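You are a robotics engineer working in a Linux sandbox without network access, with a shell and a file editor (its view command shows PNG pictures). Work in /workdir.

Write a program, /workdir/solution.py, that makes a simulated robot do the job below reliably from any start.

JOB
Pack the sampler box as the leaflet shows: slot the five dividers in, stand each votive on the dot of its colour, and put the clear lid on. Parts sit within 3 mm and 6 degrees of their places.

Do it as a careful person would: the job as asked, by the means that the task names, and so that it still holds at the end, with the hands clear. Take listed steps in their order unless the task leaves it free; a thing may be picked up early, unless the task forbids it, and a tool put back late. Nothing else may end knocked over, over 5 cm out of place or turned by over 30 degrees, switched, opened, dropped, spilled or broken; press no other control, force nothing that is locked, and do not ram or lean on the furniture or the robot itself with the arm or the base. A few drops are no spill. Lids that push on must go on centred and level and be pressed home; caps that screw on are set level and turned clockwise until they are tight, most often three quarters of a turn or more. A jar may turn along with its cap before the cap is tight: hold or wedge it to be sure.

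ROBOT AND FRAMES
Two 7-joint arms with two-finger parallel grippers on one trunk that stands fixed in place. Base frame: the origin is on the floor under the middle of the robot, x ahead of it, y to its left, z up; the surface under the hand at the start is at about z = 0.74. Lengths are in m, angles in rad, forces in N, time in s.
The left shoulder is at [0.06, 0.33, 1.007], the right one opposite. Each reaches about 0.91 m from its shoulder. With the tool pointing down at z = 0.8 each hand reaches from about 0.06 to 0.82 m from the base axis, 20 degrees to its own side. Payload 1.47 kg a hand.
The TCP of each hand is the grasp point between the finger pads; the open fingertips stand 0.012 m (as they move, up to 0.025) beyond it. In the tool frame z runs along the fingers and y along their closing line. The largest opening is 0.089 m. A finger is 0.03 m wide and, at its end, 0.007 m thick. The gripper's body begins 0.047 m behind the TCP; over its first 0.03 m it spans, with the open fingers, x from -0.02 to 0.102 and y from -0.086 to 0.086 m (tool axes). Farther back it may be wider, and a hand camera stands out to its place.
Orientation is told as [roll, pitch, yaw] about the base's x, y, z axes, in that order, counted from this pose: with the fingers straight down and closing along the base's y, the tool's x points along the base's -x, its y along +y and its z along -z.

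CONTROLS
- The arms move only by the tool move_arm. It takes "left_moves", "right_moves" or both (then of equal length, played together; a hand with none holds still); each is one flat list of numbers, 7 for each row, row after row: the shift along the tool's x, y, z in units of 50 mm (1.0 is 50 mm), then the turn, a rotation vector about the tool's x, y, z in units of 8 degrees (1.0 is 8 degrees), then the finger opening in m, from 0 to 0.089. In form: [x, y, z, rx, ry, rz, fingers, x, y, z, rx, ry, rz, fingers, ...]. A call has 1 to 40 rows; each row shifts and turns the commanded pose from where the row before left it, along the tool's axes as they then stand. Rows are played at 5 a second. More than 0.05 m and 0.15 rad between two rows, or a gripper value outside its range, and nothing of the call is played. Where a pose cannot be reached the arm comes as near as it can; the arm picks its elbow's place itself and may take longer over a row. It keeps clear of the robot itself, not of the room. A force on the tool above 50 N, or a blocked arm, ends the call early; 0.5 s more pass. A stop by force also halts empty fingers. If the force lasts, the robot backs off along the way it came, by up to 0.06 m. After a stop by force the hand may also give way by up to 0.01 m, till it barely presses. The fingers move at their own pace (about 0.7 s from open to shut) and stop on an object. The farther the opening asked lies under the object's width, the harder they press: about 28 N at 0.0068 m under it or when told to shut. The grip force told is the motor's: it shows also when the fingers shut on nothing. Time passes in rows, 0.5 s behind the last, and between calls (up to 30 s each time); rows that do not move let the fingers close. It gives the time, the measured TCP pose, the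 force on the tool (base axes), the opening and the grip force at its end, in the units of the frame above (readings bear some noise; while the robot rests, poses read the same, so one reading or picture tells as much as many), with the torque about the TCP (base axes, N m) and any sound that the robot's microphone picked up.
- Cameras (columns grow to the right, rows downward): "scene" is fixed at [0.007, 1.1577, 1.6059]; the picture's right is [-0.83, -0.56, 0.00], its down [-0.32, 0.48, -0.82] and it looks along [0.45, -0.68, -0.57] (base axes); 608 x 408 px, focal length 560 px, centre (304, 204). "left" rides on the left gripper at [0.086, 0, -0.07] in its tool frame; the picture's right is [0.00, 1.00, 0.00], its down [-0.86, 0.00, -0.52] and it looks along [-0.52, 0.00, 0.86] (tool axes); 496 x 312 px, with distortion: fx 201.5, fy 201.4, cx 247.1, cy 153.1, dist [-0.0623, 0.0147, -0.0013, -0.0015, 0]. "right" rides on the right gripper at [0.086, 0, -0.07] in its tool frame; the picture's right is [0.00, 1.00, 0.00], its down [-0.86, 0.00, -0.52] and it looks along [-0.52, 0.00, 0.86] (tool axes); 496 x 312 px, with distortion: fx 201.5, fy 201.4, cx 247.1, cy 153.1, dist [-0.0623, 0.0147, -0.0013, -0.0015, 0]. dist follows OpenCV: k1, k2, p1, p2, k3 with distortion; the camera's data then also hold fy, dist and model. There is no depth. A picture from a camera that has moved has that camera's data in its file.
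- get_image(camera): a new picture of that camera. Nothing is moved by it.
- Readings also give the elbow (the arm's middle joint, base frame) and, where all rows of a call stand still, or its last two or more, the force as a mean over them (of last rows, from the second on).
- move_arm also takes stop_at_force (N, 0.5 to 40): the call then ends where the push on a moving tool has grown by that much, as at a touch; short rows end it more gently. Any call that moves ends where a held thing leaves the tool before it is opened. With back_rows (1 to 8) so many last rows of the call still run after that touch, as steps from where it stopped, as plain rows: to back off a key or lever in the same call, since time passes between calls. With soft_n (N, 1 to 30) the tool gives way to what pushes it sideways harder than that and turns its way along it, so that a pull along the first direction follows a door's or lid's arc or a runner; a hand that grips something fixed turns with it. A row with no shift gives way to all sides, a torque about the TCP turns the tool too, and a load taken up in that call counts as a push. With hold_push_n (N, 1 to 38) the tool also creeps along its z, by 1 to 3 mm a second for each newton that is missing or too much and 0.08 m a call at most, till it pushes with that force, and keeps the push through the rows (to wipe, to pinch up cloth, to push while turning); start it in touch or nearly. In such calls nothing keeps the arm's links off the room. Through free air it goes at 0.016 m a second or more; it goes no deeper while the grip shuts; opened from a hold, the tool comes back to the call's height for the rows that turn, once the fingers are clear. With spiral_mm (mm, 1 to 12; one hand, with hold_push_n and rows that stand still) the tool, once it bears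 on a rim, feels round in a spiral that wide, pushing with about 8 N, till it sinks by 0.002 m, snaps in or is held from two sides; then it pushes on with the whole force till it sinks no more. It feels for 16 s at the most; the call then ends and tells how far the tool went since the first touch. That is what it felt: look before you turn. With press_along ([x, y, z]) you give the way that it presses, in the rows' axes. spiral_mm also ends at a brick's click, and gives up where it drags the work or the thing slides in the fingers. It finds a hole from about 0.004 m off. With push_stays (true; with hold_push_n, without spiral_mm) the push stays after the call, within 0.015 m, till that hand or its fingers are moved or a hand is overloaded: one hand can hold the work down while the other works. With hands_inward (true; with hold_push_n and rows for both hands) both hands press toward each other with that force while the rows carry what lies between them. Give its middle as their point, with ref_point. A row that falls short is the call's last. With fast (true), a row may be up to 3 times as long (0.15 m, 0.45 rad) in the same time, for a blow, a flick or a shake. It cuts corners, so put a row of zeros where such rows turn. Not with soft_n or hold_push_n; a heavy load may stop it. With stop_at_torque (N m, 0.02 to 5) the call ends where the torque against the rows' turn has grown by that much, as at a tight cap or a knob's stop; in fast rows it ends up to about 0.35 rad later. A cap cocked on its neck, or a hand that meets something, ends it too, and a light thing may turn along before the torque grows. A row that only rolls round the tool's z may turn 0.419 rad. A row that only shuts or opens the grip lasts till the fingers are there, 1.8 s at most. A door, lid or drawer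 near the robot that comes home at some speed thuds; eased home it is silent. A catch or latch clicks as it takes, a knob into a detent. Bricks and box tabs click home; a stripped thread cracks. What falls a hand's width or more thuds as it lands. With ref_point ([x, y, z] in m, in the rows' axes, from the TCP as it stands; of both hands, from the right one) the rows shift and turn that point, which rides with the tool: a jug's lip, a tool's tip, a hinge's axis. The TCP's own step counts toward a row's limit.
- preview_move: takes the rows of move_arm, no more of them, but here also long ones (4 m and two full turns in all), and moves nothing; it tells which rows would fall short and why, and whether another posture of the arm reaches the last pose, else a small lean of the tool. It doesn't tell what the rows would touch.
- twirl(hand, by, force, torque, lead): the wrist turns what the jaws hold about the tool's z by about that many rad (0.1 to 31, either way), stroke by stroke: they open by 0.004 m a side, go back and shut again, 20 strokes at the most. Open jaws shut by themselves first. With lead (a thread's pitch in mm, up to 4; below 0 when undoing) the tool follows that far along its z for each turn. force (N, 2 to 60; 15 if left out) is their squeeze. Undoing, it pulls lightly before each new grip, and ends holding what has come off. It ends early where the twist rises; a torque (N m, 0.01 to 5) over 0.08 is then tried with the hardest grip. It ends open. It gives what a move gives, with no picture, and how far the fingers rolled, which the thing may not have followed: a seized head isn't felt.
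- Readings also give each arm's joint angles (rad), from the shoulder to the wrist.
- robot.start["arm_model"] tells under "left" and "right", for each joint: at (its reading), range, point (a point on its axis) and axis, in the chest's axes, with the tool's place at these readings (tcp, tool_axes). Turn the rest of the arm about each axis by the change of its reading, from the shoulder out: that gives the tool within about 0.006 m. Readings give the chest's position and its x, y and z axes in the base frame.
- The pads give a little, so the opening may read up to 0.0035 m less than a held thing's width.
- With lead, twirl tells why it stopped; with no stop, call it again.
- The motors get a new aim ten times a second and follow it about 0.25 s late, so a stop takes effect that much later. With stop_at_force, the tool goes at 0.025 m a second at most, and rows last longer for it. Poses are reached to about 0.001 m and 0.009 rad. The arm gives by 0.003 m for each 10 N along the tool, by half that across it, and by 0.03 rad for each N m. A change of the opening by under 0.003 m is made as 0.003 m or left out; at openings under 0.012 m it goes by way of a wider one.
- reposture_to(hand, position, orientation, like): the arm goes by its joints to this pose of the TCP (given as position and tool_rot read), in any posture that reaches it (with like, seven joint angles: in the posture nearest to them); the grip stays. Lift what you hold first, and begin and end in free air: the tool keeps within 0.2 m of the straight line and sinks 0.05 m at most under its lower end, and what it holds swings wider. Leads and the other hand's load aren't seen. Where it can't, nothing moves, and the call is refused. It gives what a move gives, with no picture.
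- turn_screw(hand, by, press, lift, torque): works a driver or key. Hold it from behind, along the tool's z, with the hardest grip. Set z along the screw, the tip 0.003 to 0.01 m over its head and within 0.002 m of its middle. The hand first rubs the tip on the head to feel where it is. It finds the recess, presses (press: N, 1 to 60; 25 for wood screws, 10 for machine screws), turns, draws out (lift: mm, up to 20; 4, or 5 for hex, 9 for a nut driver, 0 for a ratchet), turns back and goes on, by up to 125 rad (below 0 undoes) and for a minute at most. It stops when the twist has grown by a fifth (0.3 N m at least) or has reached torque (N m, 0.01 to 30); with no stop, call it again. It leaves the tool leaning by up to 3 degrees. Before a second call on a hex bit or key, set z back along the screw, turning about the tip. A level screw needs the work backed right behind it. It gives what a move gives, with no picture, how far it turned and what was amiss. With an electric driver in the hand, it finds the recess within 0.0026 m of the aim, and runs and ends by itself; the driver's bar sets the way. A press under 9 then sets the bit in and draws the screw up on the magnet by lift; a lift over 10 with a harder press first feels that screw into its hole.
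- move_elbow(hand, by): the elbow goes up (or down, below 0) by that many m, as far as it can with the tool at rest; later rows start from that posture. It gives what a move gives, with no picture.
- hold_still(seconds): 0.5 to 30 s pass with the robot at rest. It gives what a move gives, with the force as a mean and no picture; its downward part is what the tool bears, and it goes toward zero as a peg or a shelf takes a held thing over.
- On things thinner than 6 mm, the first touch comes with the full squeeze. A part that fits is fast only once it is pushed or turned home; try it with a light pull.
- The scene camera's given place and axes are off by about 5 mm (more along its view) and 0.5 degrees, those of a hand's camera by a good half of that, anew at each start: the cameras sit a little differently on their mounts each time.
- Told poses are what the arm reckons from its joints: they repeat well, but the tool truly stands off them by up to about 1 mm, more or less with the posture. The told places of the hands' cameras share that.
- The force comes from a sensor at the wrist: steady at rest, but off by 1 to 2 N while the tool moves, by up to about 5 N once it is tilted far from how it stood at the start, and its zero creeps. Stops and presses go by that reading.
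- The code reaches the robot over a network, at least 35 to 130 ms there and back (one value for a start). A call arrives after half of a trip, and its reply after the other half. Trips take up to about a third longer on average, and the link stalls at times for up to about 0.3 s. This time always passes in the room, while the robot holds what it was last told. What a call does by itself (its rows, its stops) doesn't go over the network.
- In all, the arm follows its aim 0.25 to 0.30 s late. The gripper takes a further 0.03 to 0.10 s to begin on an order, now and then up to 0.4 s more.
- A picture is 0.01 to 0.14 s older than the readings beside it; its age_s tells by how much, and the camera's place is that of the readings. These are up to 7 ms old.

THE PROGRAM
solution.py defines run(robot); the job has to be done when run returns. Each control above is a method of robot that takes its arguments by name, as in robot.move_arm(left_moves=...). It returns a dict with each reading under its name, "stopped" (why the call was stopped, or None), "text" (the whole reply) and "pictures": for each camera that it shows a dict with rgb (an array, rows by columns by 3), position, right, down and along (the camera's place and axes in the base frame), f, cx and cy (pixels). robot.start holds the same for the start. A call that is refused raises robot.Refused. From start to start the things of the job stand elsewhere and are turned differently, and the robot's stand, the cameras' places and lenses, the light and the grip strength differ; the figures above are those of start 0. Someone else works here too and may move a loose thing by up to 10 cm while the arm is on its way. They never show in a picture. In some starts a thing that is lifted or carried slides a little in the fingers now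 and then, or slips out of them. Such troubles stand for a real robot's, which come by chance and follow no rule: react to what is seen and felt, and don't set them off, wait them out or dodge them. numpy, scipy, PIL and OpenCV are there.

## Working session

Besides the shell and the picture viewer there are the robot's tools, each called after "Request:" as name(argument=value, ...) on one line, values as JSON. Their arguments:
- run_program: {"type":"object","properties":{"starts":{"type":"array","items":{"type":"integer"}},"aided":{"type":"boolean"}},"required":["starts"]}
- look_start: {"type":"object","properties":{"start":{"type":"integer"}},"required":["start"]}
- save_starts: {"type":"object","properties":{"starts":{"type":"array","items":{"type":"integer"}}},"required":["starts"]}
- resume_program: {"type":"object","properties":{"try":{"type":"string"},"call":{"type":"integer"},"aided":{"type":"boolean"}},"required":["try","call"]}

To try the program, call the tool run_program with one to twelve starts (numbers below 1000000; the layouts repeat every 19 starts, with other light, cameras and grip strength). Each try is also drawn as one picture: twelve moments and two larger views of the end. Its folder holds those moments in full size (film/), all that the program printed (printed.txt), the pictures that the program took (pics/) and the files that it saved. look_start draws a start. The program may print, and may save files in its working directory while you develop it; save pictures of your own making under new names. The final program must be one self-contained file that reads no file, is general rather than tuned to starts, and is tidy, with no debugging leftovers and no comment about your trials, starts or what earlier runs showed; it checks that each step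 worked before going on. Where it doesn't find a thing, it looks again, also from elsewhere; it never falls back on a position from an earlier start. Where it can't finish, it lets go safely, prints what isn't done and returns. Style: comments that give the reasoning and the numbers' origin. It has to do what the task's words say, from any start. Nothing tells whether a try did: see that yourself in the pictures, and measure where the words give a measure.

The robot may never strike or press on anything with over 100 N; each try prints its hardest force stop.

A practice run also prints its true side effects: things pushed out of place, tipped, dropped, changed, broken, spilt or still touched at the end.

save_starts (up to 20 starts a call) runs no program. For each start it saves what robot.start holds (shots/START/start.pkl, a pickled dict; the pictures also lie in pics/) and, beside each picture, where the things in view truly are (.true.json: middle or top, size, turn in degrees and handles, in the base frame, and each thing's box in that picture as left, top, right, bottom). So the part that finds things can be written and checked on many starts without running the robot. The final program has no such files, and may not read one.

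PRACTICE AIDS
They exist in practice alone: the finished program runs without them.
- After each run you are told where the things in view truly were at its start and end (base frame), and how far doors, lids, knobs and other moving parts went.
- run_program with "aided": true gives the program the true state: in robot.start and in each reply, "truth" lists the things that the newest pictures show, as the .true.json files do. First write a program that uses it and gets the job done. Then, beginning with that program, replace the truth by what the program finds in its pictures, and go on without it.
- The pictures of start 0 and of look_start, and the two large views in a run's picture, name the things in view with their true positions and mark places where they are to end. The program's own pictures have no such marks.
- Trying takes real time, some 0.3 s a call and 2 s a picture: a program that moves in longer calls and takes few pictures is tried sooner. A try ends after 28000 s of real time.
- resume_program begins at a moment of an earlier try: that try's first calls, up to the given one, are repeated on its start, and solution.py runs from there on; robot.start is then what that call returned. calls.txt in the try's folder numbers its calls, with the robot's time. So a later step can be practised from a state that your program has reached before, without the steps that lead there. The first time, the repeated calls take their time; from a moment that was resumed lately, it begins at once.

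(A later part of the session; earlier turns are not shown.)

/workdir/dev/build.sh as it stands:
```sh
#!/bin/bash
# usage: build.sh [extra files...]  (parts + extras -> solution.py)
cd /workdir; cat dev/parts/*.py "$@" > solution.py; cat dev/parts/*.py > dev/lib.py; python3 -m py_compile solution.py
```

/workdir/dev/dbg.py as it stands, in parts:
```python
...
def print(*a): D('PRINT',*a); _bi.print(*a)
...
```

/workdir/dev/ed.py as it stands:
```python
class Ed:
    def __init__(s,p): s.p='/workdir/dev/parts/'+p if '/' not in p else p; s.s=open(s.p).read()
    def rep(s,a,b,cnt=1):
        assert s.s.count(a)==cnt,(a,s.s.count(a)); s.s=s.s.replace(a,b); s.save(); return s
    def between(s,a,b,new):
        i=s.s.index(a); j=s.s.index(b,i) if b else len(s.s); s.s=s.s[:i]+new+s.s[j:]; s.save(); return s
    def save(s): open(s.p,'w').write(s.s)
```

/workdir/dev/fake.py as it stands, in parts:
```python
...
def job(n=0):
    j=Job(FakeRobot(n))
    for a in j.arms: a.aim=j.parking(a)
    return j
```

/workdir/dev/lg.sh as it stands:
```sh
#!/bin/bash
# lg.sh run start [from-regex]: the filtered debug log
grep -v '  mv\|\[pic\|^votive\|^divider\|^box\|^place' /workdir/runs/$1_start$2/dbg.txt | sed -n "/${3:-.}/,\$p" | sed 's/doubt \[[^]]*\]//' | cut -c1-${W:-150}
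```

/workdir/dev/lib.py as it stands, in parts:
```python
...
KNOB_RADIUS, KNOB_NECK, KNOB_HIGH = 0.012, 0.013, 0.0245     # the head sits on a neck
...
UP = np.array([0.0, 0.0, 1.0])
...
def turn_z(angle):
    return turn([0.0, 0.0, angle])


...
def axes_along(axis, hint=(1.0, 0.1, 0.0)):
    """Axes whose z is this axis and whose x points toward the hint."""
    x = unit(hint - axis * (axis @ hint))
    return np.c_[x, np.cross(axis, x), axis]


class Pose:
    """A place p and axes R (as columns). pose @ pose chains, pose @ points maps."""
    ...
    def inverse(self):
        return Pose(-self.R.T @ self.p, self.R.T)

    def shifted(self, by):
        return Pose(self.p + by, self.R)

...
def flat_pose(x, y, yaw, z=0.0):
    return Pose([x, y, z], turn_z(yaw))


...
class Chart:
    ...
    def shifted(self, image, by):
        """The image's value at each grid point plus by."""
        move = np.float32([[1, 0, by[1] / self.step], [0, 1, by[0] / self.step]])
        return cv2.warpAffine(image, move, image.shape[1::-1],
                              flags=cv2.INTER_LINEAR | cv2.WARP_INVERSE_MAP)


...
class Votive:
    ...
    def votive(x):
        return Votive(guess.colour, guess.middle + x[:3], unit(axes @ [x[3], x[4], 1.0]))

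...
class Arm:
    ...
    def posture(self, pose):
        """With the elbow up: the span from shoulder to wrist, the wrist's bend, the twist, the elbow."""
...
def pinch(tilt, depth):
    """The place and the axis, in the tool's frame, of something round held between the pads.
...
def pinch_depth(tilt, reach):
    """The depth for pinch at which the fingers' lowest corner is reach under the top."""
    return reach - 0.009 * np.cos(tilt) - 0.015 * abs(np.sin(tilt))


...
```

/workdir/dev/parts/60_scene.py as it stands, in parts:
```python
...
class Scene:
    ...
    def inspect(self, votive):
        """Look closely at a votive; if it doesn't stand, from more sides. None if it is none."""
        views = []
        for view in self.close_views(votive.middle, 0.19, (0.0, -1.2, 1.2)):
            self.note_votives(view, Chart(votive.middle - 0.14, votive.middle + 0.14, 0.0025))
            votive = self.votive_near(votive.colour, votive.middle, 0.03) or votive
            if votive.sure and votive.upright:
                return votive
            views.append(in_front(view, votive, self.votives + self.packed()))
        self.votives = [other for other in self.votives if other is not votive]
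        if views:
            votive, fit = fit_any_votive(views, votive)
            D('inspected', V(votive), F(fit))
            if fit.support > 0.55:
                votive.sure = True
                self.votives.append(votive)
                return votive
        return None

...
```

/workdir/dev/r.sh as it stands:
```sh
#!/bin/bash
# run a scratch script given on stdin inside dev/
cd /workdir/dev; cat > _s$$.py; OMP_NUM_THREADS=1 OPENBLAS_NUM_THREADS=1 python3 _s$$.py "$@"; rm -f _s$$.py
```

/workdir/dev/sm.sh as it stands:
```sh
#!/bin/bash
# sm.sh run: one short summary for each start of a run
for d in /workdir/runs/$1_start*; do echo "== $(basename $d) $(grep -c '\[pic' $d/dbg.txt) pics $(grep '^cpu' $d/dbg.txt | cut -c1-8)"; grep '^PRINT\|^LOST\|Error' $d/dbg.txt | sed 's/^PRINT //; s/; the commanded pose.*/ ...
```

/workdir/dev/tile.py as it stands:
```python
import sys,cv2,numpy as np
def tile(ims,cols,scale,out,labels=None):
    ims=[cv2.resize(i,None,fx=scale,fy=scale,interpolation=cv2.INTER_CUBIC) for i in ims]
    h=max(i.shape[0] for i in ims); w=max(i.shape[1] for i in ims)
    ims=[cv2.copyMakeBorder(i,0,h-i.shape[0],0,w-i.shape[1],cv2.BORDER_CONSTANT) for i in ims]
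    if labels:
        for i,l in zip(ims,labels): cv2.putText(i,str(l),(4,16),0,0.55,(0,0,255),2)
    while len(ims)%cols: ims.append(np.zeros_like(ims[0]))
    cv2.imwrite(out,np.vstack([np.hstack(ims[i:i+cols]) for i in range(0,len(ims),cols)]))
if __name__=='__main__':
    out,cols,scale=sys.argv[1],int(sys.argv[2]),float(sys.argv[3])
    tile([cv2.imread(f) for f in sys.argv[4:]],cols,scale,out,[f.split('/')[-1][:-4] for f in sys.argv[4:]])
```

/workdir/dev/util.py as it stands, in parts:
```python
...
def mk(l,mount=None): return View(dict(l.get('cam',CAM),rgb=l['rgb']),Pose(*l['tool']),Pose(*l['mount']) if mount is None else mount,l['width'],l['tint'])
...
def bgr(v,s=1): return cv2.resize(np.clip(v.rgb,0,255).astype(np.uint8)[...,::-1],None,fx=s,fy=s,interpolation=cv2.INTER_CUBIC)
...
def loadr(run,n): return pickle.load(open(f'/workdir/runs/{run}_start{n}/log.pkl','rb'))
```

Request:
run_program(starts=[103,104,105,106,107,108,109,111,112,113], aided=true)

```text
start 103: the program ran to its end; ended at 813 s after 400 calls; force stops 0; side effects: none; picture: runs/027_start103/film.png
truly, at the start (base frame, m): sampler box middle [0.555, -0.045, 0.757], turned -79.0 degrees; long divider middle [0.619, -0.323, 0.762], turned -90.0 degrees; long divider middle [0.588, -0.323, 0.762], turned -90.0 degrees; short divider middle [0.557, -0.323, 0.762], turned -90.0 degrees; short divider middle [0.526, -0.323, 0.762], turned -90.0 degrees; short divider middle [0.495, -0.323, 0.762], turned -90.0 degrees; votive middle [0.576, 0.27, 0.773], turned -90.0 degrees; votive middle [0.646, 0.126, 0.773], turned 96.0 degrees; votive middle [0.509, 0.203, 0.773], turned -90.0 degrees; votive middle [0.643, 0.27, 0.773], turned -90.0 degrees;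 votive middle [0.71, 0.136, 0.773], turned -90.0 degrees; votive middle [0.576, 0.203, 0.773], turned -90.0 degrees; votive middle [0.74, 0.296, 0.773], turned -81.0 degrees; votive middle [0.509, 0.136, 0.773], turned -90.0 degrees; votive middle [0.643, 0.203, 0.773], turned -90.0 degrees; votive middle [0.509, 0.27, 0.773], turned -90.0 degrees
truly, at the end (base frame, m): sampler box middle [0.553, -0.045, 0.757], turned -80.0 degrees; long divider middle [0.527, -0.049, 0.761], turned 100.0 degrees; long divider middle [0.578, -0.04, 0.761], turned 100.0 degrees; short divider middle [0.543, 0.007, 0.761], turned 10.0 degrees; short divider middle [0.552, -0.045, 0.761], turned 10.0 degrees; short divider middle [0.562, -0.096, 0.761], turned 10.0 degrees; votive middle [0.515, -0.132, 0.772], turned -112.0 degrees; votive middle [0.6, -0.011, 0.772], turned 75.0 degrees; votive middle [0.609, -0.061, 0.772], turned -120.0 degrees; votive middle [0.489, 0.021, 0.772], turned -117.0 degrees; votive middle [0.54, 0.031, 0.772], turned -105.0 degrees; votive middle [0.557, -0.071, 0.772], turned -114.0 degrees; votive middle [0.549, -0.02, 0.772], turned -114.0 degrees; votive middle [0.567, -0.121, 0.772], turned -90.0 degrees; votive middle [0.616, -0.111, 0.772], turned -148.0 degrees; votive middle [0.497, -0.03, 0.772], turned -107.0 degrees
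stand votive 11 (green) on its dot: the fingers did not find the part
The box is packed and closed.

start 104: the program ran to its end; ended at 1696 s after 684 calls; force stops 0; side effects: none; picture: runs/027_start104/film.png
truly, at the start (base frame, m): sampler box middle [0.58, -0.055, 0.757], turned 163.0 degrees; long divider middle [0.62, -0.364, 0.762], turned -102.0 degrees; long divider middle [0.589, -0.357, 0.762], turned -102.0 degrees; short divider middle [0.559, -0.351, 0.762], turned -102.0 degrees; short divider middle [0.529, -0.344, 0.762], turned -102.0 degrees; short divider middle [0.498, -0.338, 0.762], turned -102.0 degrees; votive middle [0.576, 0.27, 0.773], turned -90.0 degrees; votive middle [0.697, 0.348, 0.765], turned 74.0 degrees; votive middle [0.509, 0.203, 0.773], turned -90.0 degrees; votive middle [0.643, 0.27, 0.773], turned -90.0 degrees; votive middle [0.71, 0.136, 0.773], turned -90.0 degrees; votive middle [0.576, 0.203, 0.773], turned -90.0 degrees; votive middle [0.857, 0.299, 0.765], turned 168.0 degrees; votive middle [0.509, 0.136, 0.773], turned -90.0 degrees; votive middle [0.643, 0.203, 0.773], turned -90.0 degrees; votive middle [0.509, 0.27, 0.773], turned -90.0 degrees
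truly, at the end (base frame, m): sampler box middle [0.579, -0.055, 0.757], turned 164.0 degrees; long divider middle [0.587, -0.03, 0.761], turned -16.0 degrees; long divider middle [0.579, -0.353, 0.761], turned -102.0 degrees; short divider middle [0.557, -0.351, 0.762], turned -102.0 degrees; short divider middle [0.526, -0.344, 0.762], turned -102.0 degrees; short divider middle [0.496, -0.338, 0.762], turned -102.0 degrees; votive middle [0.576, 0.27, 0.773], turned -90.0 degrees; votive middle [0.697, 0.348, 0.765], turned 74.0 degrees; votive middle [0.509, 0.203, 0.773], turned -90.0 degrees; votive middle [0.643, 0.27, 0.773], turned -90.0 degrees; votive middle [0.71, 0.136, 0.773], turned -90.0 degrees; votive middle [0.576, 0.203, 0.773], turned -90.0 degrees; votive middle [0.857, 0.299, 0.765], turned 168.0 degrees; votive middle [0.509, 0.136, 0.773], turned -90.0 degrees; votive middle [0.643, 0.203, 0.773], turned -90.0 degrees; votive middle [0.509, 0.27, 0.773], turned -90.0 degrees
slot in divider 1: the right arm: stopped in row 6 (right hand): the held thing left the tool; the commanded pose is now the measured one
slot in divider 2: the right arm: stopped in row 4 (right hand): the held thing left the tool; the commanded pose is now the measured one
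slot in divider 2: no divider of the next length is to be seen
slot in divider 2: no divider of the next length is to be seen
slot in divider 2: no divider of the next length is to be seen
slot in divider 2: no divider of the next length is to be seen
slot in divider 2: no divider of the next length is to be seen
slot in divider 2: no divider of the next length is to be seen
slot in divider 2: no divider of the next length is to be seen
slot in divider 2: no divider of the next length is to be seen
slot in divider 2: no divider of the next length is to be seen
slot in divider 2: no divider of the next length is to be seen
slot in divider 2: no divider of the next length is to be seen
Not finished: could not slot in divider 2. Dividers in: 1 of 5; votives on their dots: 0 of 12; lid not on.

start 105: the program ran to its end; ended at 839 s after 419 calls; force stops 0; side effects: none; picture: runs/027_start105/film.png
truly, at the start (base frame, m): sampler box middle [0.522, -0.132, 0.757], turned 3.0 degrees; long divider middle [0.619, -0.373, 0.762], turned -90.0 degrees; long divider middle [0.588, -0.373, 0.762], turned -90.0 degrees; short divider middle [0.557, -0.373, 0.762], turned -90.0 degrees; short divider middle [0.526, -0.373, 0.762], turned -90.0 degrees; short divider middle [0.495, -0.373, 0.762], turned -90.0 degrees; votive middle [0.576, 0.22, 0.773], turned -90.0 degrees; votive middle [0.643, 0.086, 0.773], turned -90.0 degrees; votive middle [0.509, 0.153, 0.773], turned -90.0 degrees; votive middle [0.643, 0.22, 0.773], turned -90.0 degrees; votive middle [0.701, 0.068, 0.773], turned 90.0 degrees; votive middle [0.576, 0.153, 0.773], turned -90.0 degrees; votive middle [0.87, 0.295, 0.765], turned 122.0 degrees; votive middle [0.509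, 0.086, 0.773], turned -90.0 degrees; votive middle [0.643, 0.153, 0.773], turned -90.0 degrees; votive middle [0.509, 0.22, 0.773], turned -90.0 degrees
truly, at the end (base frame, m): sampler box middle [0.525, -0.131, 0.757], turned 3.0 degrees; long divider middle [0.523, -0.104, 0.761], turned 3.0 degrees; long divider middle [0.527, -0.156, 0.761], turned 4.0 degrees; short divider middle [0.577, -0.127, 0.761], turned -86.0 degrees; short divider middle [0.525, -0.13, 0.761], turned -86.0 degrees; short divider middle [0.473, -0.133, 0.761], turned -86.0 degrees; votive middle [0.443, -0.082, 0.772], turned -126.0 degrees; votive middle [0.554, -0.18, 0.772], turned -93.0 degrees; votive middle [0.502, -0.183, 0.772], turned -102.0 degrees; votive middle [0.599, -0.074, 0.772], turned 147.0 degrees; votive middle [0.602, -0.125, 0.772], turned 74.0 degrees; votive middle [0.498, -0.131, 0.772], turned 159.0 degrees; votive middle [0.55, -0.129, 0.772], turned -23.0 degrees; votive middle [0.447, -0.135, 0.772], turned -110.0 degrees; votive middle [0.45, -0.187, 0.772], turned -129.0 degrees; votive middle [0.548, -0.077, 0.772], turned -27.0 degrees
slot in divider 2: the divider did not go home
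The box is packed and closed.

start 106: the program ran to its end; ended at 905 s after 461 calls; force stops 0; side effects: none; picture: runs/027_start106/film.png
truly, at the start (base frame, m): sampler box middle [0.558, -0.056, 0.757], turned -90.0 degrees; long divider middle [0.619, -0.323, 0.762], turned -90.0 degrees; long divider middle [0.588, -0.323, 0.762], turned -90.0 degrees; short divider middle [0.557, -0.323, 0.762], turned -90.0 degrees; short divider middle [0.526, -0.323, 0.762], turned -90.0 degrees; short divider middle [0.495, -0.323, 0.762], turned -90.0 degrees; votive middle [0.576, 0.27, 0.773], turned -90.0 degrees; votive middle [0.658, 0.344, 0.765], turned -76.0 degrees; votive middle [0.509, 0.203, 0.773], turned -90.0 degrees; votive middle [0.643, 0.27, 0.773], turned -90.0 degrees; votive middle [0.71, 0.136, 0.773], turned -90.0 degrees; votive middle [0.576, 0.203, 0.773], turned -90.0 degrees; votive middle [0.805, 0.355, 0.765], turned -18.0 degrees; votive middle [0.509, 0.136, 0.773], turned -90.0 degrees; votive middle [0.643, 0.203, 0.773], turned -90.0 degrees; votive middle [0.509, 0.27, 0.773], turned -90.0 degrees
truly, at the end (base frame, m): sampler box middle [0.557, -0.056, 0.757], turned -89.0 degrees; long divider middle [0.531, -0.056, 0.761], turned -89.0 degrees; long divider middle [0.583, -0.056, 0.761], turned -89.0 degrees; short divider middle [0.557, -0.004, 0.761], turned 1.0 degrees; short divider middle [0.557, -0.055, 0.761], turned 1.0 degrees; short divider middle [0.558, -0.107, 0.761], turned 1.0 degrees; votive middle [0.506, -0.136, 0.772], turned -119.0 degrees; votive middle [0.505, -0.084, 0.772], turned -121.0 degrees; votive middle [0.609, -0.081, 0.772], turned -57.0 degrees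; votive middle [0.505, 0.021, 0.772], turned -129.0 degrees; votive middle [0.557, 0.021, 0.772], turned -117.0 degrees; votive middle [0.558, -0.083, 0.772], turned -30.0 degrees; votive middle [0.557, -0.031, 0.772], turned -56.0 degrees; votive middle [0.558, -0.134, 0.772], turned -101.0 degrees; votive middle [0.61, -0.133, 0.772], turned -84.0 degrees; votive middle [0.505, -0.031, 0.772], turned -125.0 degrees
stand votive 7 (white) on its dot: the fingers did not find the part
The box is packed and closed.

start 107: the program ran to its end; ended at 834 s after 408 calls; force stops 0; side effects: none; picture: runs/027_start107/film.png
truly, at the start (base frame, m): sampler box middle [0.596, -0.088, 0.757], turned -10.0 degrees; long divider middle [0.669, -0.373, 0.762], turned -90.0 degrees; long divider middle [0.638, -0.373, 0.762], turned -90.0 degrees; short divider middle [0.607, -0.373, 0.762], turned -90.0 degrees; short divider middle [0.576, -0.373, 0.762], turned -90.0 degrees; short divider middle [0.545, -0.373, 0.762], turned -90.0 degrees; votive middle [0.626, 0.22, 0.773], turned -90.0 degrees; votive middle [0.732, 0.073, 0.773], turned 5.0 degrees; votive middle [0.559, 0.153, 0.773], turned -90.0 degrees; votive middle [0.693, 0.22, 0.773], turned -90.0 degrees; votive middle [0.877, 0.268, 0.765], turned 13.0 degrees; votive middle [0.626, 0.153, 0.773], turned -90.0 degrees; votive middle [0.769, 0.335, 0.765], turned 81.0 degrees; votive middle [0.559, 0.086, 0.773], turned -90.0 degrees; votive middle [0.693, 0.153, 0.773], turned -90.0 degrees; votive middle [0.559, 0.22, 0.773], turned -90.0 degrees
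truly, at the end (base frame, m): sampler box middle [0.596, -0.088, 0.757], turned -10.0 degrees; long divider middle [0.591, -0.114, 0.761], turned -10.0 degrees; long divider middle [0.6, -0.062, 0.761], turned -10.0 degrees; short divider middle [0.544, -0.079, 0.761], turned 80.0 degrees; short divider middle [0.596, -0.088, 0.761], turned 80.0 degrees; short divider middle [0.647, -0.097, 0.761], turned 80.0 degrees; votive middle [0.527, -0.024, 0.772], turned -103.0 degrees; votive middle [0.612, -0.144, 0.772], turned -34.0 degrees; votive middle [0.63, -0.042, 0.772], turned -99.0 degrees; votive middle [0.509, -0.126, 0.772], turned -134.0 degrees; votive middle [0.518, -0.075, 0.772], turned -41.0 degrees; votive middle [0.622, -0.093, 0.772], turned -39.0 degrees; votive middle [0.57, -0.084, 0.772], turned 43.0 degrees; votive middle [0.673, -0.101, 0.772], turned -89.0 degrees; votive middle [0.681, -0.051, 0.772], turned -84.0 degrees; votive middle [0.562, -0.135, 0.772], turned -42.0 degrees
The box is packed and closed.

start 108: the program ran to its end; ended at 716 s after 368 calls; force stops 0; side effects: none; picture: runs/027_start108/film.png
truly, at the start (base frame, m): sampler box middle [0.497, 0.058, 0.757], turned 163.0 degrees; long divider middle [0.619, -0.223, 0.762], turned -90.0 degrees; long divider middle [0.588, -0.223, 0.762], turned -90.0 degrees; short divider middle [0.557, -0.223, 0.762], turned -90.0 degrees; short divider middle [0.526, -0.223, 0.762], turned -90.0 degrees; short divider middle [0.495, -0.223, 0.762], turned -90.0 degrees; votive middle [0.577, 0.37, 0.773], turned -90.0 degrees; votive middle [0.644, 0.236, 0.773], turned -90.0 degrees; votive middle [0.51, 0.303, 0.773], turned -90.0 degrees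; votive middle [0.644, 0.37, 0.773], turned -90.0 degrees; votive middle [0.726, 0.22, 0.773], turned 131.0 degrees; votive middle [0.577, 0.303, 0.773], turned -90.0 degrees; votive middle [0.654, 0.455, 0.765], turned 70.0 degrees; votive middle [0.51, 0.236, 0.773], turned -90.0 degrees; votive middle [0.644, 0.303, 0.773], turned -90.0 degrees; votive middle [0.51, 0.37, 0.773], turned -90.0 degrees
truly, at the end (base frame, m): sampler box middle [0.497, 0.058, 0.757], turned 163.0 degrees; long divider middle [0.49, 0.033, 0.761], turned -17.0 degrees; long divider middle [0.505, 0.083, 0.761], turned -17.0 degrees; short divider middle [0.447, 0.074, 0.761], turned 73.0 degrees; short divider middle [0.497, 0.058, 0.761], turned 73.0 degrees; short divider middle [0.547, 0.043, 0.761], turned 73.0 degrees; votive middle [0.438, 0.129, 0.772], turned -117.0 degrees; votive middle [0.506, 0.0, 0.772], turned 169.0 degrees; votive middle [0.537, 0.1, 0.772], turned -111.0 degrees; votive middle [0.408, 0.03, 0.772], turned -156.0 degrees; votive middle [0.422, 0.079, 0.772], turned 81.0 degrees; votive middle [0.522, 0.05, 0.772], turned -57.0 degrees; votive middle [0.472, 0.065, 0.772], turned -6.0 degrees; votive middle [0.573, 0.035, 0.772], turned -144.0 degrees; votive middle [0.587, 0.086, 0.772], turned -111.0 degrees; votive middle [0.456, 0.015, 0.772], turned -138.0 degrees
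The box is packed and closed.

start 109: the program ran to its end; ended at 934 s after 472 calls; force stops 0; side effects: none; picture: runs/027_start109/film.png
truly, at the start (base frame, m): sampler box middle [0.612, -0.098, 0.757], turned -81.0 degrees; long divider middle [0.719, -0.373, 0.762], turned -90.0 degrees; long divider middle [0.688, -0.373, 0.762], turned -90.0 degrees; short divider middle [0.657, -0.373, 0.762], turned -90.0 degrees; short divider middle [0.626, -0.373, 0.762], turned -90.0 degrees; short divider middle [0.595, -0.373, 0.762], turned -90.0 degrees; votive middle [0.676, 0.22, 0.773], turned -90.0 degrees; votive middle [0.904, 0.276, 0.765], turned 71.0 degrees; votive middle [0.609, 0.153, 0.773], turned -90.0 degrees; votive middle [0.743, 0.22, 0.773], turned -90.0 degrees; votive middle [0.76, 0.059, 0.773], turned 158.0 degrees; votive middle [0.676, 0.153, 0.773], turned -90.0 degrees; votive middle [0.654, 0.34, 0.765], turned 9.0 degrees; votive middle [0.609, 0.086, 0.773], turned -90.0 degrees; votive middle [0.743, 0.153, 0.773], turned -90.0 degrees; votive middle [0.609, 0.22, 0.773], turned -90.0 degrees
truly, at the end (base frame, m): sampler box middle [0.611, -0.098, 0.757], turned -82.0 degrees; long divider middle [0.585, -0.102, 0.761], turned 98.0 degrees; long divider middle [0.637, -0.094, 0.761], turned 98.0 degrees; short divider middle [0.604, -0.046, 0.761], turned 8.0 degrees; short divider middle [0.611, -0.098, 0.761], turned 8.0 degrees; short divider middle [0.618, -0.149, 0.761], turned 8.0 degrees; votive middle [0.571, -0.182, 0.772], turned -90.0 degrees; votive middle [0.563, -0.132, 0.772], turned 65.0 degrees; votive middle [0.666, -0.117, 0.772], turned -120.0 degrees; votive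 middle [0.673, -0.167, 0.772], turned -148.0 degrees; votive middle [0.6, -0.021, 0.772], turned 140.0 degrees; votive middle [0.615, -0.124, 0.772], turned -111.0 degrees; votive middle [0.607, -0.073, 0.772], turned -30.0 degrees; votive middle [0.622, -0.176, 0.772], turned -108.0 degrees; votive middle [0.549, -0.029, 0.772], turned 170.0 degrees; votive middle [0.556, -0.081, 0.772], turned -114.0 degrees
stand votive 7 (white) on its dot: the fingers did not find the part
put the lid on: the lid is out of reach
The box is packed and closed.

start 111: the program ran to its end; ended at 1080 s after 523 calls; force stops 0; side effects: none; picture: runs/027_start111/film.png
truly, at the start (base frame, m): sampler box middle [0.639, -0.119, 0.757], turned 174.0 degrees; long divider middle [0.669, -0.373, 0.762], turned -90.0 degrees; long divider middle [0.638, -0.373, 0.762], turned -90.0 degrees; short divider middle [0.607, -0.373, 0.762], turned -90.0 degrees; short divider middle [0.576, -0.373, 0.762], turned -90.0 degrees; short divider middle [0.545, -0.373, 0.762], turned -90.0 degrees; votive middle [0.618, 0.221, 0.773], turned -89.0 degrees; votive middle [0.736, 0.067, 0.773], turned -41.0 degrees; votive middle [0.553, 0.153, 0.773], turned -89.0 degrees; votive middle [0.685, 0.223, 0.773], turned -89.0 degrees; votive middle [0.687, 0.335, 0.765], turned -65.0 degrees; votive middle [0.62, 0.154, 0.773], turned -89.0 degrees; votive middle [0.766, 0.309, 0.765], turned 139.0 degrees; votive middle [0.554, 0.086, 0.773], turned -89.0 degrees; votive middle [0.687, 0.156, 0.773], turned -89.0 degrees; votive middle [0.551, 0.22, 0.773], turned -89.0 degrees
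truly, at the end (base frame, m): sampler box middle [0.641, -0.118, 0.757], turned 174.0 degrees; long divider middle [0.644, -0.092, 0.761], turned -6.0 degrees; long divider middle [0.639, -0.144, 0.761], turned -6.0 degrees; short divider middle [0.59, -0.113, 0.761], turned -96.0 degrees; short divider middle [0.641, -0.118, 0.761], turned -96.0 degrees; short divider middle [0.693, -0.123, 0.761], turned -96.0 degrees; votive middle [0.569, -0.058, 0.772], turned -115.0 degrees; votive middle [0.662, -0.173, 0.772], turned -11.0 degrees; votive middle [0.672, -0.068, 0.772], turned -59.0 degrees; votive middle [0.559, -0.161, 0.772], turned -40.0 degrees; votive middle [0.565, -0.111, 0.772], turned -111.0 degrees; votive middle [0.667, -0.121, 0.772], turned -92.0 degrees; votive middle [0.616, -0.115, 0.772], turned -179.0 degrees; votive middle [0.72, -0.126, 0.772], turned -85.0 degrees; votive middle [0.725, -0.074, 0.772], turned -104.0 degrees; votive middle [0.611, -0.167, 0.772], turned -98.0 degrees
slot in divider 1: the right arm: stopped in row 6 (right hand): the held thing left the tool; the commanded pose is now the measured one
stand votive 9 (red) on its dot: the votive is out of reach
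The box is packed and closed.

start 112: the program ran to its end; ended at 839 s after 433 calls; force stops 0; side effects: none; picture: runs/027_start112/film.png
truly, at the start (base frame, m): sampler box middle [0.656, -0.037, 0.757], turned 167.0 degrees; long divider middle [0.67, -0.325, 0.762], turned -86.0 degrees; long divider middle [0.639, -0.327, 0.762], turned -86.0 degrees; short divider middle [0.608, -0.33, 0.762], turned -86.0 degrees; short divider middle [0.577, -0.332, 0.762], turned -86.0 degrees; short divider middle [0.546, -0.334, 0.762], turned -86.0 degrees; votive middle [0.626, 0.27, 0.773], turned -90.0 degrees; votive middle [0.693, 0.136, 0.773], turned -90.0 degrees; votive middle [0.559, 0.203, 0.773], turned -90.0 degrees; votive middle [0.693, 0.27, 0.773], turned -90.0 degrees; votive middle [0.76, 0.136, 0.773], turned -90.0 degrees; votive middle [0.626, 0.203, 0.773], turned -90.0 degrees; votive middle [0.818, 0.35, 0.765], turned -109.0 degrees; votive middle [0.559, 0.136, 0.773], turned -90.0 degrees; votive middle [0.693, 0.203, 0.773], turned -90.0 degrees; votive middle [0.559, 0.27, 0.773], turned -90.0 degrees
truly, at the end (base frame, m): sampler box middle [0.656, -0.036, 0.757], turned 167.0 degrees; long divider middle [0.662, -0.011, 0.761], turned -13.0 degrees; long divider middle [0.65, -0.061, 0.761], turned -13.0 degrees; short divider middle [0.606, -0.024, 0.761], turned 77.0 degrees; short divider middle [0.656, -0.036, 0.761], turned 76.0 degrees; short divider middle [0.707, -0.048, 0.761], turned 76.0 degrees; votive middle [0.593, 0.032, 0.772], turned -111.0 degrees; votive middle [0.67, -0.092, 0.772], turned -93.0 degrees; votive middle [0.694, 0.009, 0.772], turned -103.0 degrees; votive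 middle [0.568, -0.068, 0.772], turned -144.0 degrees; votive middle [0.732, -0.054, 0.772], turned -135.0 degrees; votive middle [0.682, -0.043, 0.772], turned -138.0 degrees; votive middle [0.63, -0.03, 0.772], turned -80.0 degrees; votive middle [0.581, -0.019, 0.772], turned -36.0 degrees; votive middle [0.744, -0.004, 0.772], turned -90.0 degrees; votive middle [0.618, -0.081, 0.772], turned -51.0 degrees
The box is packed and closed.

start 113: the program ran to its end; ended at 1052 s after 527 calls; force stops 0; side effects: none; picture: runs/027_start113/film.png
truly, at the start (base frame, m): sampler box middle [0.656, -0.057, 0.757], turned 174.0 degrees; long divider middle [0.669, -0.323, 0.762], turned -90.0 degrees; long divider middle [0.638, -0.323, 0.762], turned -90.0 degrees; short divider middle [0.607, -0.323, 0.762], turned -90.0 degrees; short divider middle [0.576, -0.323, 0.762], turned -90.0 degrees; short divider middle [0.545, -0.323, 0.762], turned -90.0 degrees; votive middle [0.627, 0.27, 0.773], turned -90.0 degrees; votive middle [0.694, 0.136, 0.773], turned -90.0 degrees; votive middle [0.56, 0.203, 0.773], turned -90.0 degrees; votive middle [0.694, 0.27, 0.773], turned -90.0 degrees; votive middle [0.856, 0.316, 0.765], turned 62.0 degrees; votive middle [0.627, 0.203, 0.773], turned -90.0 degrees; votive middle [0.788, 0.142, 0.773], turned -4.0 degrees; votive middle [0.56, 0.136, 0.773], turned -90.0 degrees; votive middle [0.694, 0.203, 0.773], turned -90.0 degrees; votive middle [0.56, 0.27, 0.773], turned -90.0 degrees
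truly, at the end (base frame, m): sampler box middle [0.655, -0.058, 0.757], turned 174.0 degrees; long divider middle [0.652, -0.084, 0.761], turned -6.0 degrees; long divider middle [0.657, -0.032, 0.761], turned -6.0 degrees; short divider middle [0.603, -0.052, 0.761], turned 84.0 degrees; short divider middle [0.655, -0.058, 0.761], turned 84.0 degrees; short divider middle [0.707, -0.064, 0.761], turned 84.0 degrees; votive middle [0.584, 0.001, 0.772], turned -113.0 degrees; votive middle [0.635, -0.004, 0.772], turned -103.0 degrees; votive middle [0.687, -0.01, 0.772], turned -81.0 degrees; votive middle [0.572, -0.102, 0.772], turned -44.0 degrees; votive middle [0.578, -0.05, 0.772], turned -38.0 degrees; votive middle [0.681, -0.06, 0.772], turned -109.0 degrees; votive middle [0.629, -0.055, 0.772], turned -15.0 degrees; votive middle [0.731, -0.067, 0.772], turned -58.0 degrees; votive middle [0.738, -0.015, 0.772], turned -105.0 degrees; votive middle [0.624, -0.107, 0.772], turned -82.0 degrees
stand votive 5 (purple) on its dot: the fingers did not find the part
stand votive 6 (white) on its dot: the right arm: stopped in row 6 (right hand): the held thing left the tool; the commanded pose is now the measured one
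The box is packed and closed.
```

```bash
cd /workdir/dev; ./sm.sh 027 | head -50; grep -v '^votive\|^place' ../runs/027_start104/dbg.txt | sed -n '/slot in divider 2/,$p' | sed 's/ el=.*as=[0-9.]*//' | cut -c1-130 | head -24; ./r.sh <<'E'
from util import *
L=loadr('027',104)
k=[i for i,l in enumerate(L) if any('divider' in x['name'] and x['tilt']>2 for x in l['truth'] or [])]
print(k[:5]); print([x for x in L[k[0]]['truth'] if 'divider' in x['name']])
ims=[bgr(mk(L[i]),1.3) for i in k[1:5]]
cv2.imwrite('/workdir/v/f104.png',np.vstack([np.hstack(ims[:2]),np.hstack(ims[2:])]))
E
```

```text
== 027_start103 115 pics cpu 81.9
  stand votive 11 (green) on its dot: the fingers did not find the part
  The box is packed and closed.
== 027_start104 281 pics cpu 173.
  slot in divider 1: the right arm: the held thing left the tool
  LOST (588.6 -354.7 841.6 | -179.89 -9.28 -101.79)
  slot in divider 2: the right arm: the held thing left the tool
  LOST (587.1 -348.7 874.9 | 179.94 -8.88 -100.07)
  11 slot in divider 2: no divider of the next length is to be seen
  Not finished: could not slot in divider 2. Dividers in: 1 of 5; votives on their dots: 0 of 12; lid not on.
== 027_start105 122 pics cpu 73.2
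  slot in divider 2: the divider did not go home
  The box is packed and closed.
== 027_start106 130 pics cpu 82.6
  stand votive 7 (white) on its dot: the fingers did not find the part
  The box is packed and closed.
== 027_start107 119 pics cpu 83.5
  The box is packed and closed.
== 027_start108 107 pics cpu 63.9
  The box is packed and closed.
== 027_start109 136 pics cpu 78.7
  stand votive 7 (white) on its dot: the fingers did not find the part
  put the lid on: the lid is out of reach
  The box is packed and closed.
== 027_start111 147 pics cpu 120.
  slot in divider 1: the right arm: the held thing left the tool
  LOST (638.3 -369.9 835.5 | 179.89 -9.22 -90.10)
  stand votive 9 (red) on its dot: the votive is out of reach
  The box is packed and closed.
== 027_start112 124 pics cpu 73.5
  The box is packed and closed.
== 027_start113 144 pics cpu 90.8
  stand votive 5 (purple) on its dot: the fingers did not find the part
  stand votive 6 (white) on its dot: the right arm: the held thing left the tool
  LOST (396.5 27.1 852.0 | 179.66 -9.91 44.90)
  The box is packed and closed.
PRINT slot in divider 2: the right arm: stopped in row 4 (right hand): the held thing left the tool; the commanded pose is now the
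  mv r n=2 t=169.0 p=[587.1, -348.7, 874.9] miss=[0.3, 0.0, 0.0] [0.0, 0.0, 0.0] F=[-0.2, 0.3, 0.1] w=0.0000/21  
LOST (587.1 -348.7 874.9 | 179.94 -8.88 -100.07)
  mv r n=2 t=170.0 p=[587.1, -348.7, 874.9] miss=[0.2, 0.0, 0.1] [0.0, 0.0, 0.0] F=[-0.1, 0.5, 0.2] w=0.0000/21  
  mv r n=35 t=178.2 p=[562.1, 5.7, 1016.0] miss=[-0.2, -0.1, 0.6] [-0.2, 0.0, -0.2] F=[-0.5, -0.1, 0.2] w=0.0888/0  
  [pic 28 right view_of/<genexpr>/wide_views t=178 cpu=14]
  mv r n=32 t=185.9 p=[621.7, -309.7, 1016.6] miss=[-0.4, 0.1, -0.0] [-0.0, -0.1, -0.0] F=[-0.3, 0.1, 0.3] w=0.0888/0  
  [pic 29 right view_of/<genexpr>/wide_views t=186 cpu=14]
  mv r n=9 t=188.9 p=[521.9, -354.0, 968.1] miss=[0.1, -0.1, -0.1] [0.0, -0.1, 0.1] F=[-0.4, 0.2, 0.2] w=0.0888/0  
  [pic 30 right view_of/<genexpr>/<genexpr> t=189 cpu=15]
divider 0.162 (555.9 -350.5 776.0 | -0.00 -0.00 78.31) sup 1.00 n 88
divider 0.162 (525.1 -345.1 776.0 | 0.00 -0.00 78.34) sup 0.98 n 86
divider 0.162 (495.0 -337.8 776.0 | 0.00 -0.00 78.38) sup 0.97 n 85
  mv r n=29 t=195.9 p=[527.4, -335.6, 968.1] miss=[0.1, 0.2, -0.1] [0.1, -0.2, 0.3] F=[-0.3, 0.2, 0.3] w=0.0888/0  
  [pic 31 right view_of/<genexpr>/<genexpr> t=196 cpu=16]
divider 0.162 (525.6 -344.0 776.0 | -0.00 -0.00 78.22) sup 1.00 n 88
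divider 0.162 (495.4 -337.9 776.0 | 0.00 -0.00 78.35) sup 1.00 n 88
divider 0.162 (556.1 -349.9 776.0 | -0.00 -0.00 78.35) sup 0.98 n 86
  mv r n=17 t=200.4 p=[659.8, -300.4, 1016.2] miss=[-0.3, 0.1, 0.4] [0.0, -0.1, 0.0] F=[-0.5, 0.1, 0.1] w=0.0888/0  
  [pic 32 right view_of/<genexpr>/wide_views t=200 cpu=16]
  mv r n=18 t=205.3 p=[523.2, -353.8, 968.2] miss=[-0.3, -0.6, -0.2] [0.2, 0.0, 0.0] F=[-0.3, 0.1, 0.1] w=0.0888/0  
  [pic 33 right view_of/<genexpr>/<genexpr> t=205 cpu=17]
divider 0.162 (525.4 -344.1 776.0 | 0.00 -0.00 78.34) sup 1.00 n 88
divider 0.162 (555.9 -350.2 776.0 | -0.00 0.00 78.31) sup 0.98 n 86
[17, 18, 19, 20, 21]
[{'name': 'long divider', 'centre': [0.62, -0.364, 0.762], 'size': [0.214, 0.003, 0.028], 'yaw': -102.0, 'tilt': 0, 'foot_top_z': [0.748, 0.776]}, {'name': 'long divider', 'centre': [0.589, -0.357, 0.762], 'size': [0.214, 0.003, 0.028], 'yaw': -102.0, 'tilt': 5, 'foot_top_z': [0.748, 0.776]}, {'name': 'short divider', 'centre': [0.559, -0.351, 0.762], 'size': [0.162, 0.003, 0.028], 'yaw': -102.0, 'tilt': 0, 'foot_top_z': [0.748, 0.776]}, {'name': 'short divider', 'centre': [0.529, -0.345, 0.762], 'size': [0.162, 0.003, 0.028], 'yaw': -102.0, 'tilt': 0, 'foot_top_z': [0.748, 0.776]}, {'name': 'short divider', 'centre': [0.498, -0.338, 0.762], 'size': [0.162, 0.003, 0.028], 'yaw': -102.0, 'tilt': 0, 'foot_top_z': [0.748, 0.776]}]
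```

View /workdir/v/f104.png

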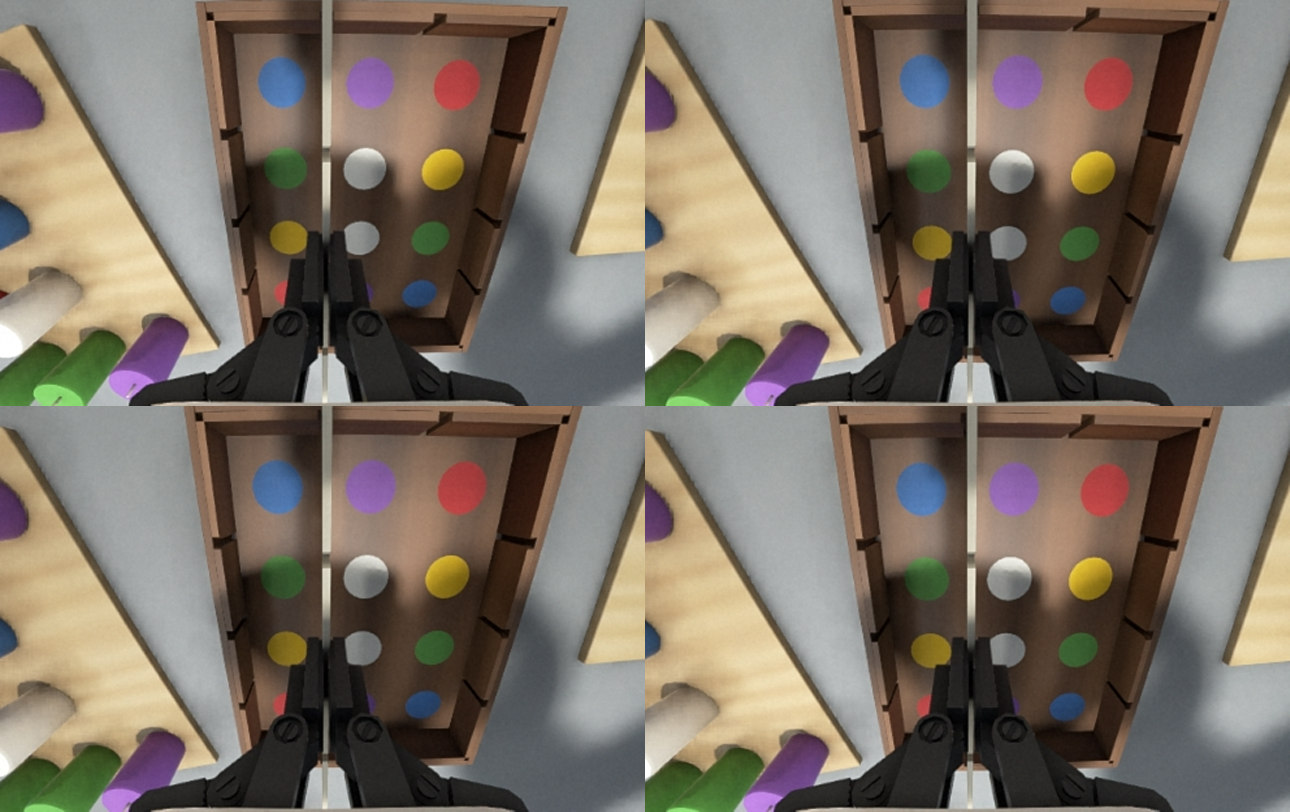

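```bash
cd /workdir/dev; grep -v '^votive\|^place' ../runs/027_start104/dbg.txt | grep -B8 'PRINT slot in divider 2: the right' | sed 's/ el=.*as=[0-9.]*//' | cut -c1-130; ./r.sh <<'E'
from util import *
L=loadr('027',104)
print([(x['centre'],x['yaw'],x['tilt'],x['foot_top_z']) for x in L[31]['truth'] if 'long' in x['name']])
ims=[bgr(mk(L[i]),2)[60:560,180:820] for i in (30,31)]
cv2.imwrite('/workdir/v/f104.png',np.hstack(ims))
E
```

```text
  mv r n=10 t=159.3 p=[582.1, -378.8, 841.1] miss=[-0.2, -0.0, 0.7] [0.1, 0.1, 0.1] F=[-0.5, 0.5, 0.2] w=0.0076/0  
  [pic 27 right take_divider/slot_divider/work t=159 cpu=13]
rack (586.7 -356.1 776.0 | -0.00 0.00 78.26) sup 0.96 n 123
  mv r n=3 t=160.7 p=[587.4, -353.8, 832.5] miss=[0.1, -0.3, 0.2] [0.1, 0.1, 0.2] F=[-0.6, 0.2, 0.3] w=0.0076/0  
  mv r n=10 t=163.3 p=[586.9, -353.9, 787.4] miss=[0.3, 0.2, 0.3] [-0.0, 0.1, 0.2] F=[-0.5, 0.4, 0.3] w=0.0076/0  
  mv r n=2 t=164.5 p=[587.3, -354.1, 787.7] miss=[0.4, -0.3, -0.1] [0.2, 0.1, 0.2] F=[1.2, -0.1, 0.4] w=0.0028/23  
  mv r n=8 t=166.7 p=[587.3, -353.6, 847.6] miss=[-0.1, -0.1, 0.1] [-0.1, -0.3, -0.3] F=[-0.7, 0.5, -0.2] w=0.0028/23  
  mv r n=22 t=167.9 p=[587.2, -348.4, 874.9] miss=[98.8, 253.0, -31.2] [-13.2, -0.3, 82.8] F=[-0.2, 0.5, 0.4] w=0.0000/22 stopped 
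PRINT slot in divider 2: the right arm: stopped in row 4 (right hand): the held thing left the tool; the commanded pose is now the
[([0.587, -0.03, 0.761], -16.0, 0, [0.747, 0.775]), ([0.579, -0.353, 0.761], -102.0, 90, [0.76, 0.763])]
```

View /workdir/v/f104.png

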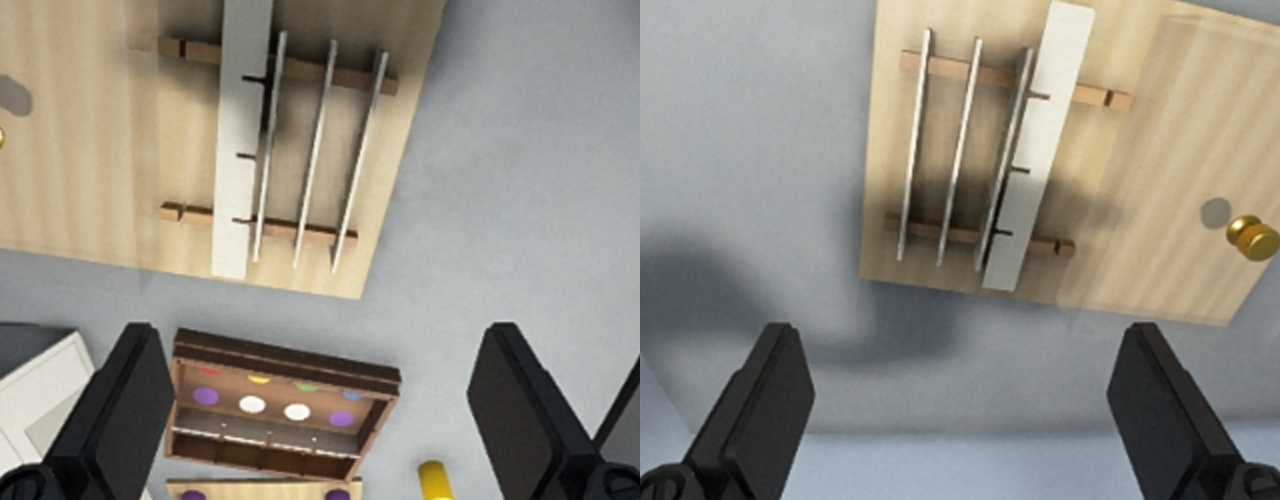

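```bash
cd /workdir/dev; ./lg.sh 027 109 | grep -B4 -A7 'lid is out of reach' | cut -c1-130; grep -B3 'lid is out of reach' ../runs/027_start109/dbg.txt | grep '  mv' | cut -c1-200; echo; ./lg.sh 027 111 | grep -B3 -A4 'votive is out of reach' | cut -c1-140;  echo; ./lg.sh 027 105 | grep '^inserted\|PRINT' | cut -c1-110
```

```text
check 9 yellow(-27.0 52.6 772.0 | 0.00 0.00 1.00) sup 0.97 n 78 off 1.2
check 10 green(25.5 52.5 772.0 | 0.00 0.00 1.00) sup 0.85 n 68 off 0.7
check 11 blue(77.8 52.0 772.0 | 0.00 0.00 1.00) sup 0.93 n 74 off 0.2
lid (825.7 -373.9 798.5 | 0.20 -0.16 90.14) sup 0.78 n 525
PRINT put the lid on: the lid is out of reach
lid (825.7 -374.0 798.7 | 0.08 -0.18 90.19) sup 0.79 n 530
lid before (826.2 -374.7 798.3 | 0.08 -0.18 90.21) sup 0.76 n 275 hold (-5.0 0.0 33.2 | -164.04 1.12 -93.90)
held lid (-4.8 0.3 33.3 | -164.20 0.97 -94.01) sup 0.77 n 225 rel (-0.3 1.0 54.3 | -0.23 0.19 0.11)
held lid (-4.9 0.3 33.4 | -164.50 0.92 -93.99) sup 0.85 n 249 rel (-0.3 1.3 19.3 | -0.15 -0.20 0.08)
held lid (-4.8 0.4 33.4 | -164.49 0.88 -94.04) sup 0.81 n 236 rel (-0.4 1.2 19.5 | -0.15 -0.15 0.10)
held lid (-4.8 0.3 33.2 | -164.37 0.93 -93.98) sup 0.82 n 239 rel (0.9 0.6 19.7 | -0.02 -0.21 0.07)
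held lid (-4.9 0.4 33.3 | -164.47 0.90 -94.03) sup 0.83 n 241 rel (-0.5 1.2 19.9 | -0.14 -0.15 0.10)
  mv r n=27 t=871.8 p=[800.1, -387.2, 921.1] miss=[-0.1, 1.0, -0.0] [0.1, -0.1, -0.0] F=[-0.9, 0.5, 0.0] w=0.0888/0 el=[0.33, -0.37, 1.14] q=[-0.2, 1.0, 0.2, 0.8, -0.2, 1.2, -1.2] as=0.02  

check 7 purple(77.5 0.2 772.0 | 0.00 0.00 1.00) sup 0.80 n 32 off 0.5
inspected red(815.4 161.5 767.4 | 0.84 0.00 0.54) sup 0.92 n 110
plan left red(815.0 162.5 769.0 | 0.00 0.00 1.00) hold red(-11.9 0.0 22.8 | 0.98 0.00 -0.17) gap -inf
PRINT stand votive 9 (red) on its dot: the votive is out of reach
inspected red(815.4 161.7 767.6 | 0.84 0.01 0.54) sup 0.89 n 118
plan left red(815.4 161.7 767.6 | 0.84 0.01 0.54)! hold red(10.2 0.0 17.2 | 0.94 0.00 -0.34) gap 6.2
near red(815.4 161.5 766.9 | 0.84 0.01 0.54) rise -5.3
aside red(400.0 150.0 758.0 | 1.00 0.00 0.00)

inserted (0.0 -0.7 6.7 | 0.11 -0.12 0.22) [0.6, -0.5, -0.5] [0.07, 0.07, 0.0]
inserted (-0.3 0.3 13.7 | -0.23 -0.63 0.09) [-0.1, -0.4, 1.3] [0.06, -0.08, -0.03]
PRINT slot in divider 2: the divider did not go home
inserted (0.4 -0.7 1.3 | -0.23 0.01 0.13) [0.2, -0.5, 0.1] [0.09, 0.02, 0.01]
inserted (-0.1 -0.0 -0.1 | 0.11 0.05 -0.12) [0.5, -0.5, 0.5] [0.05, 0.03, -0.05]
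inserted (-0.7 -0.1 0.1 | 0.00 -0.13 -0.04) [0.1, -0.5, 0.4] [-0.07, 0.03, -0.03]
inserted (0.2 0.2 0.3 | -0.11 0.17 0.00) [0.2, -0.9, 0.5] [0.09, 0.06, -0.03]
PRINT The box is packed and closed.
```

```bash
cd /workdir/dev; cat fake.py | head -30; ./r.sh <<'E'
from ed import Ed
e=Ed('60_scene.py')
e.rep('''                votive.sure = True
                self.votives.append(votive)
                return votive
''','''                votive.sure = True        # a toppled votive may have given more than one hint
                self.votives = [other for other in self.votives
                                if np.linalg.norm(other.middle - votive.middle) > 0.028] + [votive]
                return votive
''')
E
./build.sh dev/dbg.py; ./r.sh <<'E'
from fake import *
j=job(); arm=j.right
print(arm.shoulder)
lid=flat_pose(0.8257,-0.3739,np.radians(90.14),0.7985)
for tilt in (0,8,16,24):
    out=[]
    for spin in np.arange(0,360,10):
        top, axis = pinch(np.radians(tilt), pinch_depth(np.radians(tilt), 0.019))
        hold = Pose(top - KNOB_HIGH * axis, axes_along(axis) @ turn_z(np.radians(spin)))
        g=lid@hold.inverse()
        s,b,t,e=arm.posture(g); s2,_,_,e2=arm.posture(g.shifted(0.08*UP))
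        if max(s,s2)<0.65: out.append((int(spin),round(max(s,s2),3),round(t,1),round(min(e[1],e2[1]),3)))
    print(tilt,out[:9])
E
```

```text
from t3 import *
class FakeRobot:
    def __init__(s,n=0):
        s.start=pickle.load(open(sorted(glob.glob('/workdir/shots/*/start.pkl'))[n],'rb'))
def job(n=0):
    j=Job(FakeRobot(n))
    for a in j.arms: a.aim=j.parking(a)
    return j
[ 0.0598 -0.33    1.007 ]
0 []
8 []
16 [(70, np.float64(0.643), np.float64(0.6), np.float64(-0.358)), (80, np.float64(0.638), np.float64(0.4), np.float64(-0.354)), (90, np.float64(0.634), np.float64(0.2), np.float64(-0.349)), (100, np.float64(0.633), np.float64(-0.0), np.float64(-0.346)), (110, np.float64(0.635), np.float64(-0.2), np.float64(-0.342)), (120, np.float64(0.638), np.float64(-0.5), np.float64(-0.338)), (130, np.float64(0.644), np.float64(-0.7), np.float64(-0.334))]
24 [(50, np.float64(0.64), np.float64(1.2), np.float64(-0.374)), (60, np.float64(0.626), np.float64(1.0), np.float64(-0.366)), (70, np.float64(0.615), np.float64(0.8), np.float64(-0.36)), (80, np.float64(0.606), np.float64(0.5), np.float64(-0.354)), (90, np.float64(0.601), np.float64(0.3), np.float64(-0.349)), (100, np.float64(0.599), np.float64(-0.0), np.float64(-0.345)), (110, np.float64(0.601), np.float64(-0.3), np.float64(-0.341)), (120, np.float64(0.607), np.float64(-0.6), np.float64(-0.337)), (130, np.float64(0.615), np.float64(-0.8), np.float64(-0.331))]
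```

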